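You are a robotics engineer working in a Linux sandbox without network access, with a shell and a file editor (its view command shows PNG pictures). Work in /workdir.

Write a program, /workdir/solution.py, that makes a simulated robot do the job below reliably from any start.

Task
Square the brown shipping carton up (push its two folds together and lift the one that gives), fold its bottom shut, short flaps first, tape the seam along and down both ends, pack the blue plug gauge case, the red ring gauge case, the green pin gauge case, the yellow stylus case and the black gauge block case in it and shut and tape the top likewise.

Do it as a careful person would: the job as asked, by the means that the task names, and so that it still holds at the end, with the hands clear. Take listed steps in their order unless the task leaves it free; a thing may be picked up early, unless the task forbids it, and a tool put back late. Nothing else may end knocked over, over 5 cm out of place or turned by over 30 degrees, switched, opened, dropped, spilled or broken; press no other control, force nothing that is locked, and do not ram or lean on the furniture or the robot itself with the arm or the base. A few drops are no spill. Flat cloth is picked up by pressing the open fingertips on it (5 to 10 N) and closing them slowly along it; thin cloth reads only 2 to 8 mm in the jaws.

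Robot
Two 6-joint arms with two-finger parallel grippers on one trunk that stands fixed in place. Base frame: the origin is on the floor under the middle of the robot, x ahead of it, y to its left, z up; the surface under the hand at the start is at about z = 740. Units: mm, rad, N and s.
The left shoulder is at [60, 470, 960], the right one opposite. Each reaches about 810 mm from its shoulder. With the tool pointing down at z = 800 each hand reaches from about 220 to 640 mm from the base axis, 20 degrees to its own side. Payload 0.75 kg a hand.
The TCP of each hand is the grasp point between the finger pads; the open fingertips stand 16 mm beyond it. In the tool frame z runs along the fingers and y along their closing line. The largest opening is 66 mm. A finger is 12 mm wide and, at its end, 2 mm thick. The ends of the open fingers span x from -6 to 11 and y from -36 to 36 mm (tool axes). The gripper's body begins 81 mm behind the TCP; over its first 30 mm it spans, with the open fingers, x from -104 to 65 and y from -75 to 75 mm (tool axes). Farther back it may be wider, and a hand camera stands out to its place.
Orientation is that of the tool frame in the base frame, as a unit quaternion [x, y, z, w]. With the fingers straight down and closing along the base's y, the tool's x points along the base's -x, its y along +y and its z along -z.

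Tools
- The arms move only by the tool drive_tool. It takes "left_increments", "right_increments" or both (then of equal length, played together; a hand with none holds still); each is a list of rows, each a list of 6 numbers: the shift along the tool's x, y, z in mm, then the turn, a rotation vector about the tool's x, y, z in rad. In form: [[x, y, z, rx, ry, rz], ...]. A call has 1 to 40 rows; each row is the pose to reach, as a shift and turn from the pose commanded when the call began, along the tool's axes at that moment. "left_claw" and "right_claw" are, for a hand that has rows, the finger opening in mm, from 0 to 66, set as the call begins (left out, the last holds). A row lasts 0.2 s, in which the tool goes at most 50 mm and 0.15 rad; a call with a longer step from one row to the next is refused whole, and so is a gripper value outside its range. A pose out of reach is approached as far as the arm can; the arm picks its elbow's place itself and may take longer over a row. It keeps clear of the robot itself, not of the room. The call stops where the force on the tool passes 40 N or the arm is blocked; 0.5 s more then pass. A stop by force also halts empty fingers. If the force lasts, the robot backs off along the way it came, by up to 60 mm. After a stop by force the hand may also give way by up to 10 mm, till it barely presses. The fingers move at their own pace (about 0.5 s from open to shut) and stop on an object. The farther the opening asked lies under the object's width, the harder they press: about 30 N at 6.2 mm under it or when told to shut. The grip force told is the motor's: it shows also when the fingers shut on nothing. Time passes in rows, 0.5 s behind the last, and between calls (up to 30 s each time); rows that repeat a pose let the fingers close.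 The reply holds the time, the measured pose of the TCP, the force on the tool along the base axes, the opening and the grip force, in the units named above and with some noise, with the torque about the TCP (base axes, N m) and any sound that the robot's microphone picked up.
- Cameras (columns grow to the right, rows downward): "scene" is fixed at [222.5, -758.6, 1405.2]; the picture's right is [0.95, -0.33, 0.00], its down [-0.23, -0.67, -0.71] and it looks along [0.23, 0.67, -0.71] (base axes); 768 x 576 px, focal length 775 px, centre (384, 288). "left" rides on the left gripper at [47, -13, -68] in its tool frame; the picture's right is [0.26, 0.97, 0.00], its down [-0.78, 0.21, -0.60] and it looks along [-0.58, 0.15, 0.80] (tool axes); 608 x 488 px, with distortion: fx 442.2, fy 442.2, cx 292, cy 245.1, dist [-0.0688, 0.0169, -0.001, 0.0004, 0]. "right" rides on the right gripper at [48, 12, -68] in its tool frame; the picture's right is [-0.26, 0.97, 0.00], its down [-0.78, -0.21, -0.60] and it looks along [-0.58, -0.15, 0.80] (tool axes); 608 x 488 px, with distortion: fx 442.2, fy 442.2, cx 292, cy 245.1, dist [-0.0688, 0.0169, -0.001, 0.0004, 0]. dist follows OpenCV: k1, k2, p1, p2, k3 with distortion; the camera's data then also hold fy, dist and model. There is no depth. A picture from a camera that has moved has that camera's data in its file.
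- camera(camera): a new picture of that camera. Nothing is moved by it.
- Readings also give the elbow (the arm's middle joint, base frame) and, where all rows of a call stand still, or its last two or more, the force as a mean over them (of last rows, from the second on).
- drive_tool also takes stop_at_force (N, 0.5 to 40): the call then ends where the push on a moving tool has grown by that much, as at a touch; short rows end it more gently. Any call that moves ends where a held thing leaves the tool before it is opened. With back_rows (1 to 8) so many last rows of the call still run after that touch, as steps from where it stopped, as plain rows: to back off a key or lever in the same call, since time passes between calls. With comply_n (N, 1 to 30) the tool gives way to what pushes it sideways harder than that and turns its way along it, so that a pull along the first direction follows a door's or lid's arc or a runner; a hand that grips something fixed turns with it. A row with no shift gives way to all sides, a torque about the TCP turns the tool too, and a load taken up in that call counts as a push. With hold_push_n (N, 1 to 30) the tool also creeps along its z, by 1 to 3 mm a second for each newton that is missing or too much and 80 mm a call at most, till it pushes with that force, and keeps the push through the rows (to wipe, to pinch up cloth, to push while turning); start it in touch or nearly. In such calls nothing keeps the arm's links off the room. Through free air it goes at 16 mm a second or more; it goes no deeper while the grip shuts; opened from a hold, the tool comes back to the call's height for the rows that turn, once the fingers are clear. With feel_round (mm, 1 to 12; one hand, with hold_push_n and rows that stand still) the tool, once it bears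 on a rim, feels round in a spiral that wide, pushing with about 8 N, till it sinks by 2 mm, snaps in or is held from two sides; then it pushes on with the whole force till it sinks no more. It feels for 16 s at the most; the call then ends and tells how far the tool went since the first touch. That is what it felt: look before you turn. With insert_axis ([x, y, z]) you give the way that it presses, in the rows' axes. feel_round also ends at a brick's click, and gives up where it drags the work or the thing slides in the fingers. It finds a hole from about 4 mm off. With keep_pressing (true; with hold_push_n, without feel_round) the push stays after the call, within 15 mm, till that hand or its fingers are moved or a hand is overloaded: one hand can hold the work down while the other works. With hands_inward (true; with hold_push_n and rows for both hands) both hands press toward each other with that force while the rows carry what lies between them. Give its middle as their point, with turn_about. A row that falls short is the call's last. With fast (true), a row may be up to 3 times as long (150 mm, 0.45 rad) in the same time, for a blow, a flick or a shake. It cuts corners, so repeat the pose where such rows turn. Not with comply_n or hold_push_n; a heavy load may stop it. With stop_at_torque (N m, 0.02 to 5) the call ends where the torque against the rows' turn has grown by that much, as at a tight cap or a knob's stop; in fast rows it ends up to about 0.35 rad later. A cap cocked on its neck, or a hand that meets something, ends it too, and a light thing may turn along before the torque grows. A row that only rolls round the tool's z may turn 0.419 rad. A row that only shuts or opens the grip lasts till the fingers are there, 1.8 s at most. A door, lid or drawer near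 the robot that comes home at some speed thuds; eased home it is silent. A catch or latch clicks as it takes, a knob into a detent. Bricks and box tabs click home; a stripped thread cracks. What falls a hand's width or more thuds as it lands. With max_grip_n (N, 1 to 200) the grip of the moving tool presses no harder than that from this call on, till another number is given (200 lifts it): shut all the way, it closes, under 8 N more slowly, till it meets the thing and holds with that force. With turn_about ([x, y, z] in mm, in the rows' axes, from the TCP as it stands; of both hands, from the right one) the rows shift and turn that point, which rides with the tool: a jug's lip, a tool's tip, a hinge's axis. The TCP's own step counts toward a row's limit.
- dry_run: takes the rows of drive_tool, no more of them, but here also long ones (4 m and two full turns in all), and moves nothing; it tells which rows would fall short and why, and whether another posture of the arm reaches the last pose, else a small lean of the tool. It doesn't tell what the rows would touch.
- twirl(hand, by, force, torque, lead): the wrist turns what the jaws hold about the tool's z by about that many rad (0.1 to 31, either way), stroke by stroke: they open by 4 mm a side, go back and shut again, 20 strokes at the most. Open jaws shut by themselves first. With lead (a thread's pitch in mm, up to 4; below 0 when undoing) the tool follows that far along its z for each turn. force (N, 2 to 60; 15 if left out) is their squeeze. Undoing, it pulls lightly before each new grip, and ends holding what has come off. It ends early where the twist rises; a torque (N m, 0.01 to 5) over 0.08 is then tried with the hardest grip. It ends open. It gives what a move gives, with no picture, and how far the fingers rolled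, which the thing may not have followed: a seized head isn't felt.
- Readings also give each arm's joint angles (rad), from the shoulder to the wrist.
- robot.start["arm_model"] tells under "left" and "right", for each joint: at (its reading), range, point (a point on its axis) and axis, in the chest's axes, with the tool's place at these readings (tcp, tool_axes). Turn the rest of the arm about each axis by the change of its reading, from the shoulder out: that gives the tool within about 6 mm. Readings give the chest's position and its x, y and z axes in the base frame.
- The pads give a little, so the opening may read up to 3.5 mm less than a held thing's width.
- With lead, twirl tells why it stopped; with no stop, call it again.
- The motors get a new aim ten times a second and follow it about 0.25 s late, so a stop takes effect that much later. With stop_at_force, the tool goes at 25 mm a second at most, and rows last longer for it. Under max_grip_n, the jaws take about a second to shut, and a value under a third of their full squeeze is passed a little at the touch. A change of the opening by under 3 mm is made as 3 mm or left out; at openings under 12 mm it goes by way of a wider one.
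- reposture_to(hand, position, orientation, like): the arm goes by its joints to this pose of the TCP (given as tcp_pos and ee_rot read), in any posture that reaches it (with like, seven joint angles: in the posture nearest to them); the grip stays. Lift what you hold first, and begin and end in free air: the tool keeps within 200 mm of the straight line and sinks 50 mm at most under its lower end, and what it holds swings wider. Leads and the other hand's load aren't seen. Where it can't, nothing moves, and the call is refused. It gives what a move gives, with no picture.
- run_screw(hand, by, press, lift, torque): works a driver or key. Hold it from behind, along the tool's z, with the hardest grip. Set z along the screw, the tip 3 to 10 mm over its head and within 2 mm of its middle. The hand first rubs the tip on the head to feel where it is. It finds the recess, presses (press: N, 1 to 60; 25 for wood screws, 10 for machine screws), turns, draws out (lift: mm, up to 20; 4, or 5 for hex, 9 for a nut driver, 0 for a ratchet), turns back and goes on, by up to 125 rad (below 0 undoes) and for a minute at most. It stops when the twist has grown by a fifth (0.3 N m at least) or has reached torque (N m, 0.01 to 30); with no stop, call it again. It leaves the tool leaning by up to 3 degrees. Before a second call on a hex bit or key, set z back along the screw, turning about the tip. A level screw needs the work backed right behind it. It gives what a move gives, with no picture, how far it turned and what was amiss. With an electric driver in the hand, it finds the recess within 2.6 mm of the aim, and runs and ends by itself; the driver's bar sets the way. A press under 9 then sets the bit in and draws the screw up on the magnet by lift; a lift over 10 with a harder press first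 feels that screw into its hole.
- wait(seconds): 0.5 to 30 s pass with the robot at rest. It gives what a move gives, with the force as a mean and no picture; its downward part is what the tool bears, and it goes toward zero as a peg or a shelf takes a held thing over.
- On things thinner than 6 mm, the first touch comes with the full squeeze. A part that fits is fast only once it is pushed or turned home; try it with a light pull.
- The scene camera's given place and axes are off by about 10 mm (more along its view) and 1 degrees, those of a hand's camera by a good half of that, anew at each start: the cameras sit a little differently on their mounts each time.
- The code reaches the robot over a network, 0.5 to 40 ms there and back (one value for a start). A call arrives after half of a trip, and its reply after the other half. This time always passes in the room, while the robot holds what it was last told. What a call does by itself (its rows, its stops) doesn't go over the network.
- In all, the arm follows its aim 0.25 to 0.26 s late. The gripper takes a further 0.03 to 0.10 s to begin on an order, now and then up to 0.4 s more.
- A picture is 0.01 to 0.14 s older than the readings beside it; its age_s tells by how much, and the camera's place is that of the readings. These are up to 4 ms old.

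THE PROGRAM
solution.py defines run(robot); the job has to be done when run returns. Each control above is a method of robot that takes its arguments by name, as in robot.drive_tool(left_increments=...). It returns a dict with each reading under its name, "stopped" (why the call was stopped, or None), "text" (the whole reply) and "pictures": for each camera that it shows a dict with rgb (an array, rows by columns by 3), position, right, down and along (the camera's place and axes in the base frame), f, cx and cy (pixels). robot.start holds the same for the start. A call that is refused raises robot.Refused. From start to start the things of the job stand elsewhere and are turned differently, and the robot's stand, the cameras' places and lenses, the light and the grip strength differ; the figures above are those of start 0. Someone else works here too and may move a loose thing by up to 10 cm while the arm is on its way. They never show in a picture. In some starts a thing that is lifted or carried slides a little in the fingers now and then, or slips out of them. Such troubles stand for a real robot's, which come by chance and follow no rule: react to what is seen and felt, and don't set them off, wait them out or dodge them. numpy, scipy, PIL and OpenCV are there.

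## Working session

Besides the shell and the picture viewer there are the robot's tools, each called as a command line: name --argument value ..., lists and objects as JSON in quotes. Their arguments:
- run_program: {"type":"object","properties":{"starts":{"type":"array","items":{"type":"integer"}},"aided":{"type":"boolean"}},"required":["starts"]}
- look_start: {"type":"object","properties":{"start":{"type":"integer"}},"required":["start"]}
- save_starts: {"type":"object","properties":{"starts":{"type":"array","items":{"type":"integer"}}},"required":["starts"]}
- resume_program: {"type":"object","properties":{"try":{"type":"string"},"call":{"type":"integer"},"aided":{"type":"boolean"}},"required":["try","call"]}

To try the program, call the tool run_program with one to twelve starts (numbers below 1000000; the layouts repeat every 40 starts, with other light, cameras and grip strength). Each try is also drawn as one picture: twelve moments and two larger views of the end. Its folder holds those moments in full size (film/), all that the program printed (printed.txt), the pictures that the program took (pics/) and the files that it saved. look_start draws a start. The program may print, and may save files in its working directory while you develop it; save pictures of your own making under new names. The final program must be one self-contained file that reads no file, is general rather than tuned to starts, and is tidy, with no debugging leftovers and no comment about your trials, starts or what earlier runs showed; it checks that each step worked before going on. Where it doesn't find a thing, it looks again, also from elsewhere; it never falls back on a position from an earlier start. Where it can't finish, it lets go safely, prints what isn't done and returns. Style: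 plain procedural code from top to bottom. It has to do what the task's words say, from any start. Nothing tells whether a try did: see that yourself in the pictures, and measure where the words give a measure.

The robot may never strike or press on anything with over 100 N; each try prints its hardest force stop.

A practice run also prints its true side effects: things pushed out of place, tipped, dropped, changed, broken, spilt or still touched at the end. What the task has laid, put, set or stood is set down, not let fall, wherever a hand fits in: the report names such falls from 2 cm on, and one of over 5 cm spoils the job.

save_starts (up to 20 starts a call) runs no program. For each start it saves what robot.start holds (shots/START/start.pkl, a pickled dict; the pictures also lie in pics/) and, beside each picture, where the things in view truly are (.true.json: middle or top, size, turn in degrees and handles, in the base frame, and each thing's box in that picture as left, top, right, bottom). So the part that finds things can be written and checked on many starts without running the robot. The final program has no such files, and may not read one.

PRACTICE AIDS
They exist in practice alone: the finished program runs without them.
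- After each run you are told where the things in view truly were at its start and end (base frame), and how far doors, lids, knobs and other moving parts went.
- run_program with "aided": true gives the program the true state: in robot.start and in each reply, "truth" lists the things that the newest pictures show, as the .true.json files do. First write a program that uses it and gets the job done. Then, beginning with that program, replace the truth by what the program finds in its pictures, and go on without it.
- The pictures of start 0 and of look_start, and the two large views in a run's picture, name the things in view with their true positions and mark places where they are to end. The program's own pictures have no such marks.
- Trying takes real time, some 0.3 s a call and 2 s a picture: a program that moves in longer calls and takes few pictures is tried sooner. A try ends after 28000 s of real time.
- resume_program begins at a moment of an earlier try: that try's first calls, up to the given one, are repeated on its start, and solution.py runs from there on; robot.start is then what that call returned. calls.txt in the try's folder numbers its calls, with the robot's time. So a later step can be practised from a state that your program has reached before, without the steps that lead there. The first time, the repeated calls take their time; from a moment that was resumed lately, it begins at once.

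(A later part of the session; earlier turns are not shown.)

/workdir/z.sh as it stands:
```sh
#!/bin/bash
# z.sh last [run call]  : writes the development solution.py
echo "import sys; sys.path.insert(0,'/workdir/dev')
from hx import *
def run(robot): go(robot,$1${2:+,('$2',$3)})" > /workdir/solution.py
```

```bash
cd /workdir; sed -n 1,340p dev/job.py
```

```text
from contextlib import suppress
from ways import *

SURVEY = dict(
    left=[[0.35, 0.69, 0.98, 0.8, 1.66, 0.04], [1.1, 0.25, 1.19, -0.12, 2.04, 0.49], [1.44, 0.6, 0.72, -0.91, 1.5, -2.25],
          [1.33, -0.04, 1.96, -1.12, 0.54, -1.79], [1.17, -0.68, 2.44, -0.67, 1.08, -1.02], [0.17, 0.15, 1.26, 0.65, 2.0, 0.51],
          [0.15, 0.2, 1.23, 0.78, 1.63, 1.15], [0.31, 0.08, 1.61, 0.51, 1.16, 2.48], [-0.45, -0.98, 2.71, 1.25, 1.34, 1.1]],
    right=[[0.4, 0.09, 1.61, 0.08, 1.06, -2.13], [0.79, -0.21, 1.59, -0.27, 1.96, -0.93], [1.53, 0.69, 1.09, -1.16, 1.61, -1.51],
           [1.3, -0.43, 2.8, -2.13, 0.66, -0.73], [0.94, -0.94, 2.33, -0.4, 1.19, 2.71], [0.35, -0.01, 1.38, 0.59, 1.97, 0.4],
           [0.71, 0.58, 0.98, 0.09, 1.72, 2.26], [-0.3, -0.32, 1.77, 0.38, 1.8, 0.53], [-0.79, -0.08, 1.55, 0.67, 1.77, 1.46],
           [-1.2, -0.33, 2.62, 0.98, 1.5, 0.4], [-0.82, 0.1, 1.58, 0.51, 1.96, -0.17]])


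def park(*hands):
    for hand in hands:
        travel(hand, fk(hand, SURVEY[hand][-1]))


def approach(ways, opening, **options):
    """Takes each hand to the first pose of its way, then all of them together along the rest."""
    for hand, way in ways.items():
        travel(hand, way[0], opening)
    move(**{hand: way[1:] for hand, way in ways.items()}, **options)


def viewpoint(hand, target, distance, height, others):
    """A free pose nearby from which a hand's camera sees a place from about this height (degrees), and not from the side of the others."""
    mind_other(hand)
    place, axes = S[hand]['lens']
    options = []
    for around in range(0, 360, 24):
        for up in (height - 12, height, height + 12):
            back = rot(Z, rad(around)) @ [cos(up), 0, sin(up)]
            alike = sum(max(back @ unit(eye - target) - 0.6, 0) for eye in others)
            for roll in range(0, 360, 40):
                R = frame(-back, np.cross(back, Z)) @ rot(Z, rad(roll)) @ rot([-1, -0.5, 0], 0.11) @ axes.T
                pose = target + distance * back - R @ place, R
                options.append((length(S[hand]['q'], ik(hand, *pose)) / 60 + abs(up - height) / 4 + 60 * alike, pose))
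    pose = choose(options, lambda pose: (margin(hand, *pose), gaps(hand, ik(hand, *pose), 66).min() - 20), 20)
    check(pose, f'the {hand} hand finds no place to look from')
    return pose


def look(hands, target, distance, height, views=()):
    """Adds to these views a new one by each of these hands."""
    eyes = [v['eye'] for v in views]
    for hand in hands:
        p, R = viewpoint(hand, target, distance, height, eyes)
        travel(hand, (p, R), 66, hold=1)
        eyes.append(p + R @ S[hand]['lens'][0])
    return list(views) + [snap(hand) for hand in hands]


def locate(hands=HANDS):
    """Looks where the carton is, what it rests on and how its walls and flaps stand."""
    (rests, known), views = S['guesses'][0], []
    middle = np.r_[known[:2], TABLE + 20 + 60 * np.sin(known[3]) + 50 * (rests == 'flaps')]
    for _ in range(3):
        for _ in range(2 // len(hands)):
            views = look(hands, middle, 420, 50 if rests == 'side' else 42, views)
        fits = []
        for shift in [0 * X] + [rot(Z, a) @ X * 75 for a in range(6)]:
            for S['rests on'], guess in S['guesses']:
                shut = guess[4:] > 1.5
                spread = np.r_[40, 40, 0.25, 0.01 if shut.any() or S['rests on'] == 'bottom' else 0.5 if S['rests on'] == 'side' else 0.05,
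                               np.where(shut, 0.003, 0.1)]
                fits += [(*fit(views, 'brown', carton_shape, guess + np.r_[shift, np.zeros(5)], spread, reach)[::-1], S['rests on']) for reach in (6, 25)]
            agrees, x, S['rests on'] = max(fits, key=lambda f: f[0])
            dbg_carton(x, agrees)
            if agrees > 0.78 - 0.03 * len(views):
                S['guesses'] = []
                note_carton(on_seam(views, x) if x[4] > 1.5 and S['rests on'] != 'side' else x)
                return S['carton']
    S['rests on'] = rests
    raise Trouble('the carton is not to be seen')


def locate_gun():
    """Looks where the gun lies. If someone has moved it since it was last seen, that is its place from now on."""
    views, centre = [], S['gun place'][:2] - 50 * sides(S['gun place'])[0][:2]
    for distance in (330, 420, 420):
        views = look(['right'], np.r_[centre, TABLE + 40], distance, 70, views)
        x = find(views, 'red', gun_shape, TABLE + 50, centre - 300, centre + 300, range(-180, 180, 6))
        dbg('gun', x if x is None else np.r_[x[:2] - (rot(Z, x[2]) @ [35, 9, 0])[:2], np.degrees(x[2])], np.array(S['dbg']) * 100, truly('red tape'))
        if x is not None:
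            if S['gun seen'] and np.linalg.norm(x - S['gun place']) > 35:
                S['gun home'] = x
            S['gun seen'] = True
            note_gun(x)
            return x
    raise Trouble('the tape gun is not to be seen')


def survey():
    """look over the table"""
    S['things'].update(table=[(np.array([500, 0, TABLE]), np.eye(3), np.array([900, 1500, 100]))],
                       leaflet=[(np.array([608, -170, 884]), rot(Y, rad(37)), np.array([5, 600, 180]))])
    for hand in HANDS:
        restart(hand)
    park(*HANDS)
    views = []
    for hand in HANDS:
        for q in SURVEY[hand]:
            travel(hand, fk(hand, q + np.random.default_rng(len(views) + S['tries']).uniform(-0.08, 0.08, 6) * bool(S['tries'])), 66, hold=1)
            views.append(snap(hand))
        learn_camera(hand, views)
    calibrate(views)
    for hand in HANDS:
        restart(hand)
    points = grid((60, -600), (600, 300), 3, TABLE)
    S['edge'] = np.percentile(points[np.argmax(overview(views, 'white', points) > 0.6, axis=0), 0, 0], 25)
    S['rests on'] = 'side'
    flat = find(views, 'brown', flat_shape, TABLE + 8, (0, -700), (800, 300), range(-60, 61, 5))
    dbg('edge', S['edge'], 'flat', flat, np.array(S['dbg']) * 100)
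    check(flat is not None, 'the flat carton is not to be seen')
    gun = find(views, 'red', gun_shape, TABLE + 50, (0, -900), (800, flat[1]), range(-180, 180, 6))
    dbg('gun', gun, np.array(S['dbg']) * 100)
    check(gun is not None, 'the tape gun is not to be seen')
    points = grid((S['edge'], flat[1]), (800, 500), 3, TABLE + 12)
    S['tray'] = search(overview(views, 'grey', points), points, tray_shape, rad(range(-90, 90, 3)))[0]
    S.update({'gun home': gun, 'gun seen': True, 'gun': (26, 248, 0), 'cases': {}, 'guesses': []})
    for colour in CASES:
        x = find(views, colour, case_shape(colour), TABLE + 4 + CASES[colour][2], S['tray'] - 260, S['tray'] + 260)
        dbg(colour, x, np.array(S['dbg']) * 100, truly(colour))
        check(x is not None, f'the {colour} case is not to be seen')
        note_case(colour, x)
    note_room(min(S['edge'] + 360, flat[0] - 80 * np.sin(flat[2]) + 165), gun[1] - 150)
    note_carton(np.r_[flat, rad(2), np.zeros(4)])
    note_gun(gun)
    note_tray(S['tray'])


def grip_gun(back):
    """Takes the lying gun by its handle, so many mm behind the roll."""
    x = locate_gun()
    above, near, grip = gun_lifting(x, [60, 25, 0], back)['right']
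    travel('right', above, 66, hold=1)
    seen, agrees = fit([snap('right')], 'red', gun_shape, x, np.array([15, 15, 0.15]), slack=6)
    dbg('again', seen - x, agrees)
    check(agrees > 0.5 and np.linalg.norm(seen - x) < 8, 'the tape gun has been moved')
    S['gun seen'] = False
    move(right=[near, grip], speed=10, right_claw=54)
    settle('right')
    move(right=[grip], right_claw=0, hold=4)
    check(17 < width('right') < 28, 'the handle is not between the fingers')
    return x


def release_gun(x):
    carry('right')
    p, R = goal('right')
    move(right=[(p, R)], right_claw=50, hold=3)
    move(right=[(p + 90 * Z, R)])
    note_gun(x)


def draw_gun(to):
    """Draws the lying gun to another place by its handle."""
    for _ in range(3):
        grip_gun(90)
        move(**gun_lifting(to, [1], 90), speed=8, turn=0.04, hold=1)
        release_gun(to)
        off = locate_gun() - to
        if np.linalg.norm(off[:2]) < 12 and abs(off[2]) < 0.15:
            return
    raise Trouble('the tape gun does not slide')


def gun_rest():
    """A place beside the gun's own, clear of the work, and the lean with which the hand can lay the gun down there."""
    places = [(abs(x[0] - S['gun home'][0]) / 10 + (30 - follow) / 6, (x, follow))
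              for x in S['gun home'] - 45 * Y + np.outer(range(-75, 76, 15), X) for follow in (30, 24, 18, 12)]
    place = choose(places, lambda place: room(gun_laying(*place), 22, ('carton', 'table', 'gun', 'clutter')), 10)
    check(place, 'there is no room to lay the tape gun down')
    dbg('lay', place[0][:2] - S['gun home'][:2], place[1], min(room(gun_laying(*place), 22, ('carton', 'table', 'gun', 'clutter'))))
    return place


def gun_aside():
    """draw the tape gun aside"""
    draw_gun(gun_rest()[0])


def gun_back():
    """put the tape gun back"""
    def rooms(x):
        yield from room(gun_lifting(x, [0, 90], 90), 50, ('table', 'gun', 'clutter'))
        yield distances(gun_shape(x)[-1][::4], ('table', 'gun', 'stand', 'clutter')).min() - 25

    x = locate_gun()
    to = choose([(np.hypot(dx, dy) / 6, S['gun home'] + [dx, dy, 0]) for dx in (-15, 0, 15) for dy in range(0, -41, -10)], rooms, 8)
    check(to is not None, 'there is no room for the tape gun in its place')
    if np.linalg.norm((x - to)[:2]) > 12 or abs(x[2] - to[2]) > 0.15:
        draw_gun(to)


def stroke(hand, x, to, spots):
    """Of these spots on the flat carton, and of the leans of a hand, the way that leaves most room for sliding it; or None."""
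    pairs = [[np.r_[y[:2], TABLE + 9] + spot @ sides(y) for y in (x, to)] for spot in spots]
    inward = (SHOULDER[hand] - pairs[0][0]) * [1, 1, 0]
    options = [(tilt / 3 + abs(turn) / 90 + 2 * i, sliding(*pair, lean(inward, tilt, rot(Z, rad(turn)) @ inward))) for i, pair in enumerate(pairs)
               for tilt in (0, 7, 14, 22, 30, 38) for turn in (-90, 90, 0, -45, 45, -135, 135) if tilt < 15 or abs(turn) == 90]
    return choose(options, lambda way: room({hand: way}, 0))


def slide(**ways):
    """Presses the shut fingertips down on the flat carton and draws it along."""
    check(all(ways.values()), 'there is no room for sliding')
    approach({hand: way[:2] for hand, way in ways.items()}, 0, speed=15)
    for part, speed in ((slice(2, 3), 5), (slice(3, 4), 8), (slice(4, 6), 15)):
        move(**{hand: way[part] for hand, way in ways.items()}, speed=speed, hold=1)


def lay_out():
    """Slides the flat carton to where both hands have room at its folds. Returns its figures and the lean of the left hand."""
    for _ in range(5):
        x = locate()
        options = [(np.hypot(dx, dy) / 40 + 6 * bool(dx or dy or turn) + back / 8 + turn / 4, (x + np.r_[dx, dy, rad(turn), np.zeros(5)], back))
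                   for dx in range(-150, 61, 15) for dy in range(-80, 61, 10) for turn in (0, 12, 24) for back in (0, 8, 16)]
        plan = choose(options, lambda option: flat_rooms(x, *option), 10)
        if x[3] > 0.5:
            return x, plan[1] if plan else 0
        check(plan, 'there is no room to square the carton')
        to = plan[0]
        dbg('plan', ints(to[:2] - x[:2]), np.degrees(to[2] - x[2]), plan[1], round(min(flat_rooms(x, *plan))))
        if np.all(to == x):
            return plan
        left = to[2] != x[2] and stroke('left', x, to, [(-100, 165), (-50, 170), (0, 175)])
        if left:
            slide(left=left, right=stroke('right', x, to, [(40, -120)]))
        else:
            to = to if to[2] == x[2] else np.r_[min(to[0], x[0] - 30), x[1:]]
            slide(right=stroke('right', x, to, [(0, 0)]))
        note_carton(to)
    raise Trouble('the carton does not slide')


def square():
    """square the carton up"""
    x, back = lay_out()
    first, u = max(np.degrees(x[3]), 2), sides(x)[1]
    if first > 76:
        return
    above, down = (squaring(x, back, [first], 10, up) for up in (45, 0))
    for hand, opening in zip(HANDS, (0, 66)):
        travel(hand, above[hand][0], opening)
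    move(**down, speed=10, hold=1)
    for angle in (25, 55, 90):
        note_carton(np.r_[x[:2] + 80 * (cos(first) - cos(angle)) * u[:2], x[2], rad(angle), x[4:]])
    move(**squaring(x, back, [first]), speed=4, hold=2)
    stages = [first] + [angle for angle in (22, 45, 65, 76) if angle >= first]
    for a, b in zip(stages, stages[1:]):
        move(**squaring(x, back, np.linspace(a, b, 6)), speed=7)
    p, R = goal('left')
    move(left=[(p + 12 * u + 3 * Z, R), (p + 25 * u + 50 * Z, R), (p + 110 * u + 200 * Z, R)], speed=12)
    move(right=squaring(x, back, range(78, 139, 6))['right'], speed=10)
    call('wait', seconds=25)
    move(right=squaring(x, back, range(135, 74, -10), off=0.1)['right'], speed=12)
    p, R = goal('right')
    move(right=[(p - 20 * u + 60 * Z, R)])
    check(abs(np.degrees(locate()[3]) - 90) < 9, 'the carton is not square')


def best_place(rooms, *arguments):
    """The place and turn for the carton, near the middle between the arms, that leaves most room."""
    options = [(np.hypot(dx, dy) / 30 + abs(turn) / 4, np.array([385 + dx, dy - 165, rad(turn)]))
               for dx in range(-45, 76, 15) for dy in range(-90, 91, 15) for turn in (-8, 0, 8)]
    place = choose(options, lambda x: rooms(x, *arguments), 12)
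    check(place is not None, 'there is no room for the carton')
    dbg('place', np.r_[place[:2], np.degrees(place[2])], min(rooms(place, *arguments)))
    return place


def stand_up():
    """stand the carton up"""
    if S['rests on'] == 'flaps':
        return
    x, to = S['carton'], best_place(closing_rooms, HEIGHTS['flaps'])
    approach(dict(right=tipping(x, to, [0], 80)['right'] + tipping(x, to, [0])['right']), 60, speed=15)
    move(right=[goal('right')], right_claw=0, hold=4)
    note_carton(np.r_[to, np.pi / 2, np.zeros(4)], 'flaps')
    move(**tipping(x, to, range(5, 91, 5)), speed=10, turn=0.07)
    move(right=[goal('right')], right_claw=30, hold=3)
    move(**tipping(x, to, [90], 80))
    locate()
    check(S['rests on'] == 'flaps', 'the carton does not stand')


def miss(hand):
    """How far a hand's tip is from where it is meant to be."""
    (p, R), (g, G) = pose(hand), goal(hand)
    return p - g + (R - G) @ S[hand]['tip']


def fold_short():
    x, height = S['carton'], HEIGHTS[S['rests on']]
    approach(short_folding(x, height, [-5, 0], off=22), 66)
    note_carton(np.r_[x[:3], rad(88), x[4], np.pi / 2, x[6], np.pi / 2])
    move(**short_folding(x, height, [*range(0, 150, 12), 154]), speed=10)
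    check(all(np.linalg.norm(miss(hand)) < 18 for hand in HANDS), 'a short flap does not go down')
    settle(*HANDS, within=3)
    call('wait', seconds=25)
    move(**short_folding(x, height, [130, 110, 85, 60]), speed=12)
    move(**short_folding(x, height, [15], radius=115))
    check(min(locate()[[5, 7]]) > 1.5, 'the short flaps do not stay down')


def fold_long():
    x, height = S['carton'], HEIGHTS[S['rests on']]
    first = min(np.degrees(x[[4, 6]].min()), 0)
    approach(long_folding(x, height, [first - 5, first], off=22), 0)
    for near, far in ((0, 50), (50, 0), (54, 54)):
        note_carton(np.r_[x[:4], rad([near, 90, far, 90])])
    move(**long_folding(x, height, np.linspace(first, 91, 12), press=6), speed=10, hold=1)
    check(all(np.linalg.norm(miss(hand)) < 12 for hand in HANDS), 'a long flap does not go down')
    call('wait', seconds=20)
    move(**long_folding(x, height, [80, 60, 40]), speed=10)
    move(**long_folding(x, height, [20], radius=110, off=20))
    check(min(locate()[[4, 6]]) > rad(38), 'the long flaps do not stay down')


def fold():
    """fold the flaps in"""
    if max(locate()[4:]) < 1:
        bring_back()
    if max(S['carton'][[4, 6]]) < rad(38):
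        fold_short()
    fold_long()


def carry_gun(swing, length, side):
    S['gun'], axes = (swing, length, side), held_axes(swing, 0)
    carry('right', PIVOT + axes @ [length, -33, side], (4, PIVOT + axes @ [112, 12, 0]),
          [[*(PIVOT + axes @ [along, left, 0]), r] for along, left, r in ((60, 0, 25), (147, 26, 62), (225, -20, 45))], lay_gun)


def beside(turn=0, slant=5):
    """The pose in which the gun waits to the right of the carton."""
    x = S['carton']
    return gun_pose(np.r_[x[:2], TABLE + 170] - 270 * sides(x)[1], rot(Z, rad(turn)) @ -Y, slant, 0)
```

```bash
cd /workdir; sed -n 341,700p dev/job.py
```

```text
def measure_gun():
    """Looks with the left hand at how the gun hangs in the right."""
    p, R, _ = beside(45)
    middle = p + R @ PIVOT - 110 * Z
    for height in (20, 38, 10):
        travel('left', viewpoint('left', middle, 380, height, [middle + rot(Z, rad(a)) @ X for a in (0, 145, 215, 290)]), 66)
        p, R = goal('left')
        views, back = [], p + R @ S['left']['lens'][0] - middle
        for turn in np.clip(np.degrees(np.arctan2(back[1], back[0])), 55, 95) + [-50, 0]:
            move(right=[beside(turn)], speed=15, turn=0.07, hold=2)
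            view, (p, R) = snap('left'), pose('right')
            views.append(dict(view, eye=(view['eye'] - p) @ R, axes=R.T @ view['axes']))
        x, agrees = max((fit(views, 'scarlet', held_shape, np.array([swing, 248, 0, 0.]), np.array([10, 10, 3, 5])) for swing in (10, 26, 42)), key=lambda f: f[1])
        dbg('held', x, agrees, true_gun())
        if agrees > 0.55:
            return x[:3]
    raise Trouble('the tape gun is not to be seen in the hand')


def take_gun():
    x = grip_gun(132)
    del S['things']['gun']
    carry('right', load=(2, PIVOT), undo=lay_gun)
    move(**gun_lifting(x, [30, 60, 120, 180, 290]), speed=8)


def hang_gun(tilt):
    """Tilts the hand till the gun hangs at the right angle to it."""
    for _ in range(4):
        carry_gun(tilt, 248, 0)
        move(right=[beside()], speed=15, turn=0.05, hold=2)
        carry_gun(26, 248, 0)
        carry_gun(*measure_gun())
        swing = S['gun'][0]
        if 21 < swing < 32:
            return
        tilt = max(tilt, 50) + 26 - swing if swing < 26 else min(tilt, swing - 30) - 4
    raise Trouble('the tape gun does not hang right')


def listen(way, speed):
    S['heard'] = ''
    move(**way, speed=speed, turn=0.05)
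    return S['heard']


def strip(whole):
    """Lays a strip of tape from the left end, or from the middle, along the seam and down the right end."""
    x, height = locate(hands=['left']), HEIGHTS[S['rests on']]
    approach(holding(x, height, whole, [30, 12, 0] if whole else [70, 40, 0]), 0 if whole else 66, speed=8, hold=2)
    check(miss('left')[2] < 10, 'the flaps do not shut')
    start, seam, end, cut, away = taping(x, height, whole)
    note_carton(np.r_[x[:4], rad([90] * 4)])
    move(right=away['right'][-1:] + start['right'], speed=15, turn=0.05)
    on_top, on_end, at_cut = listen(seam, 6), listen(end, 5), listen(cut, 15)
    move(right=away['right'] + [beside()], speed=15, turn=0.05)
    move(**holding(x, height, whole, [50]), speed=10)
    dbg('heard', on_top, '|', on_end, '|', at_cut)
    check(on_top.count('rip') > (8 if whole else 2) and 'rip' in on_end and 'snap' not in on_top, 'the tape does not stick all along')
    check('snap' in on_end + at_cut, 'the tape is not cut')


def lay_gun():
    travel('right', beside(), speed=15, turn=0.05)
    x, follow = gun_rest()
    way = gun_laying(x, follow)['right']
    move(right=way[:2], speed=15, turn=0.05)
    carry('right', load=(2, PIVOT), undo=lay_gun)
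    move(right=way[2:], speed=10, turn=0.06)
    release_gun(x)


def tape_up():
    """tape the seam"""
    take_gun()
    hang_gun(59)
    strip(False)
    hang_gun(26)
    strip(True)
    lay_gun()
    locate_gun()
    x = locate()
    u = sides(x)[1]
    for hand, o in zip(HANDS, (u, -u)):
        view, = look([hand], top_of(x) + 60 * o, 330, 42, [dict(eye=top_of(x) + 400 * rot(Z, a) @ o + 250 * Z) for a in (1.4, 2.4, -2.4, -1.4)])[-1:]
        dbg('tint', view['eye'] - top_of(x), 100 * tape_tint(view, x))


def quarter_turn(second):
    """Gives the carton the first or the second quarter turn; it rolls about a point 39.4 mm from its middle toward the open flaps."""
    x, to = S['carton'], best_place(upright_rooms if second else lying_rooms)
    x = x + np.r_[39.4 * second * sides(x)[0], np.zeros(5)]
    approach(rolling(x, to, second, [0, 0], off=14), 40)
    move(**rolling(x, to, second, [0], off=2), speed=6)
    move(**rolling(x, to, second, [0], squeeze=8), speed=6, hold=2)
    if second:
        note_carton(np.r_[to, x[3], np.zeros(4)], 'bottom')
    else:
        note_carton(np.r_[to - 39.4 * sides(to)[0], x[3:]], 'side')
    move(**rolling(x, to, second, range(0, 91, 15), 10, 8), speed=15)
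    move(**rolling(x, to, second, [90], -1, 8), speed=6)
    move(**rolling(x, to, second, [90], off=14), speed=8)
    move(**rolling(x, to, second, [90], 70, off=20))
    locate()


def turn_over():
    """turn the carton over"""
    if S['rests on'] == 'flaps':
        quarter_turn(False)
    if S['rests on'] == 'side':
        quarter_turn(True)
    check(S['rests on'] == 'bottom', 'the carton does not stand on its bottom')


def spread():
    """bend the long top flaps outward"""
    x = S['carton']
    approach({hand: spreading(x, [0], 18, 50)[hand] + spreading(x, [0], 18)[hand] for hand in HANDS}, 0, speed=15)
    move(**spreading(x, [0, 12, 24, 36]), speed=6, hold=8)
    dbg('peek', *[snap(h)['hand'] for h in HANDS])
    move(**spreading(x, [5]), speed=10)
    dbg('peek', *[snap(h)['hand'] for h in HANDS])
    move(**spreading(x, [0], 10, 70))
    note_carton(np.r_[x[:4], rad([-14, 0, -14, 0])])
    locate()


def drag(to):
    """Draws the open carton to another place by its right flap."""
    x = S['carton']
    approach(dict(right=dragging(x, [80, 0])), 45, speed=15)
    move(right=[goal('right')], right_claw=0, hold=4)
    move(right=dragging(to, [0]), speed=8, turn=0.04, hold=1)
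    move(right=[goal('right')], right_claw=30, hold=3)
    move(right=dragging(to, [80]))
    note_carton(np.r_[to[:3], x[3:]])
    locate()


def make_room():
    """draw the carton aside"""
    x = S['carton']

    def rooms(to):
        yield from standing_rooms(to, 84)
        for colour in CASES:
            yield from room(packing(to, colour, 1 - 2 * (colour == 'green'), [0, 200]), 40)
        wrap_carton(to)
        yield 20 if best_grip('right', 'blue', S['cases']['blue']) else min(handover_rooms('blue', handover('blue')))

    to = choose([(2 * bool(dx or dy) + np.hypot(2 * dx, dy) / 50, x + np.r_[dx, dy, np.zeros(6)]) for dx in (0, 30, 60, -30) for dy in range(0, -181, -30)], rooms, 8)
    wrap_carton(x)
    check(to is not None, 'there is no room for packing')
    dbg('aside', (to - x)[:2])
    if np.any(to != x):
        drag(to)


def bring_back():
    """Draws the open carton to where both hands have room to shut it."""
    height = HEIGHTS[S['rests on']]
    to = best_place(closing_rooms, height)
    for _ in range(3):
        if min(closing_rooms(S['carton'], height)) > min(8, *closing_rooms(to, height)) - 8:
            return
        drag(to)


def locate_case(colour):
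    known, views = S['cases'][colour], []
    for far in (130, 250, 400):
        views = look(HANDS[:1 + (far > 130 or known[1] < 0)], np.r_[known[:2], TABLE], 250 + far / 2, 65, views)
        x = find(views, colour, case_shape(colour, floor(known)), TABLE + CASES[colour][2], known - far, known + far)
        if x is not None:
            return note_case(colour, x)
    raise Trouble(f'the {colour} case is not to be seen')


def grip_rooms(hand, colour, x, turn, pitch):
    return room({hand: gripping(x, turn, pitch, [0, 50])}, 66, ('table', colour))


def best_grip(hand, colour, x):
    """The turn and lean in which a hand has most room at a case, or None."""
    length = CASES[colour][0]
    turns = (0, 180, 90, 270) if colour == 'red' or hand == 'left' and length < 55 else (0, 180)
    pitches = range(-40, 41, 10) if hand == 'left' else range(-20, 21, 10)
    return choose([(abs(pitch) / 5 + abs(skew) / 3 + turn % 180 / 45, (turn + skew, pitch)) for turn in turns for pitch in pitches
                   for skew in (0, -10, 10, -20, 20)], lambda grip: grip_rooms(hand, colour, x, *grip), 10)


def handover_rooms(colour, plan):
    if not plan:
        yield -1
        return
    grip, x, pitch = plan
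    foot = outline(x, *np.array(CASES[colour][:2]) / 2)
    yield foot[:, 0].min() - S['edge'] - 5
    yield distances(foot, ('table', colour)).min()
    yield from grip_rooms('left', colour, x, 90 * round(grip[0] / 90), pitch)
    yield max(min(10, *grip_rooms('right', colour, x, turn, pitch)) - pitch / 8 for turn in (0, 180) for pitch in (0, 20))


def handover(colour):
    """How the left hand takes a case, and where and in which lean it sets it down for the right one; or None."""
    grip, wall = best_grip('left', colour, S['cases'][colour]), S['carton'][1] + 119
    return grip and choose([(np.hypot(x - 330, y - 100) / 60 + abs(more) / 8, (grip, np.array([x, wall + y, rad(yaw)]), grip[1] + more))
                            for x in range(260, 441, 20) for y in range(70, 171, 20) for yaw in range(0, 360, 30) for more in (0, -15, 15)],
                           lambda plan: handover_rooms(colour, plan), 8)


def take_case(hand, colour, grip):
    x = S['cases'][colour]
    travel(hand, gripping(x, *grip, [50])[0], 66, hold=1)
    seen, agrees = fit([snap(hand)], colour, case_shape(colour, floor(x)), x, np.array([15, 15, 0.25]), slack=7)
    dbg('again', colour, (seen - x) * [1, 1, 57], agrees, truly(colour))
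    check(agrees > 0.55 and np.linalg.norm(seen - x) < 15, f'the {colour} case has been moved')
    move(**{hand: gripping(seen, *grip, [25, 0])}, speed=8)
    settle(hand)
    move(**{hand: [goal(hand)], hand + '_claw': 0}, hold=4)
    check(-6 < width(hand) - CASES[colour][1] < 12, f'the {colour} case is not between the fingers')
    del S['things'][colour]
    carry(hand, load=(1.5, PIVOT), held=[[CASES[colour][0] * a, 0, 13, 30] for a in (-0.25, 0.25)],
          undo=lambda: put_case(hand, gripping(seen, *grip, [70, 60, 12, 0]), 66))
    move(**{hand: gripping(seen, *grip, [70])}, speed=12)


def put_case(hand, way, opening):
    held = width(hand)
    travel(hand, way[0], speed=30, turn=0.12)
    move(**{hand: way[1:-1]}, speed=14)
    move(**{hand: way[-1:]}, speed=5, hold=1)
    check(width(hand) > held - 8, 'the case has slipped out of the fingers')
    check(miss(hand)[2] < 18, 'the case does not go down')
    carry(hand)
    move(**{hand: [goal(hand)], hand + '_claw': opening}, hold=4)
    move(**{hand: way[-2:0:-1]}, speed=16, hold=1)


def relay(colour):
    """Has the left hand set a case down where the right one can take it."""
    plan = handover(colour)
    check(plan, f'there is no place to hand the {colour} case over')
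    grip, x, pitch = plan
    dbg('relay', colour, grip, x * [1, 1, 57.3], pitch, min(handover_rooms(colour, plan)))
    take_case('left', colour, grip)
    put_case('left', gripping(x, 90 * round(grip[0] / 90), pitch, [70, 60, 12, -2]), 66)
    note_case(colour, x)
    park('left')


def pack(colour):
    """pack the {} case"""
    if S['tries']:
        locate_case(colour)
    if not best_grip('right', colour, S['cases'][colour]):
        relay(colour)
    grip = best_grip('right', colour, S['cases'][colour])
    check(grip, f'the right hand has no room at the {colour} case')
    way = choose([(-facing * PACKING[colour][1], packing(S['carton'], colour, facing, [200, 70, 20, 0])) for facing in (1, -1)],
                 lambda way: room(way, 40, ('carton', 'table')), 20)
    check(way, 'the right hand has no room over the carton')
    take_case('right', colour, grip)
    put_case('right', way['right'], CASES[colour][1] + 18)
    view = snap('right')
    move(right=way['right'][:1], speed=16)
    share = overview([view], 'plain' if colour == 'black' else colour, packed_top(S['carton'], colour)).mean()
    dbg('packed', colour, share)
    check(share > 0.4, f'the {colour} case is not in the carton')


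def finish():
    """take the hands clear"""
    park(*HANDS)


def draw_back(hand):
    """Takes a hand away from what it touches; fingers that carry nothing are opened a little first."""
    restart(hand)
    if not S[hand]['undo'] or width(hand) < 15:
        carry(hand)
        move(**{hand: [goal(hand)], hand + '_claw': min(max(width(hand), 0) + 12, 66)}, hold=2)
    mind_other(hand)
    (p, R), first = goal(hand), np.minimum(gaps(hand, S[hand]['q'], width(hand)), 10)
    way = choose([(-(back + up) / 10, [(p - back * R[:, 2], R), (p - back * R[:, 2] + up * Z, R)]) for back in (0, 25, 50) for up in (0, 40, 80, 150)],
                 lambda way: [min(margin(hand, *pose) + 3, (gaps(hand, ik(hand, *pose), width(hand)) - first).min() + 10) for pose in way], 5)
    move(**{hand: way or [(p, R)]}, speed=12)


def set_down(hand):
    if S[hand]['undo']:
        S[hand]['undo']()


def recover():
    """After a step went wrong: frees the hands, sets down what they hold, and looks how the carton is."""
    for action in (draw_back, set_down, park):
        for hand in HANDS[::-1]:
            with suppress(Trouble):
                action(hand)
    if 'carton' in S:
        with suppress(Trouble):
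            locate()


def attempt(step, *arguments):
    for S['tries'] in range(4):
        try:
            if len(S.get('guesses', [])) > 1:
                locate()
            step(*arguments)
            return True
        except Trouble as trouble:
            print(f'Trouble while trying to {step.__doc__.format(*arguments)}: {trouble}')
            recover()
    return False


STEPS = [(survey,), (gun_aside,), (square,), (stand_up,), (fold,), (tape_up,), (turn_over,), (spread,), (make_room,),
         *[(pack, colour) for colour in CASES], (fold,), (tape_up,), (gun_back,), (finish,)]


def run(robot):
    begin(robot)
    for done, step in enumerate(STEPS):
        if not attempt(*step):
            print('Not done: ' + '; '.join(step.__doc__.format(*arguments) for step, *arguments in STEPS[done:]))
            return
    print('The carton is packed and taped.')
```

```bash
cd /workdir; ./z.sh 30; cat solution.py; mkdir -p old/v3; cp dev/*.py old/v3/
```

```text
import sys; sys.path.insert(0,'/workdir/dev')
from hx import *
def run(robot): go(robot,30)
```

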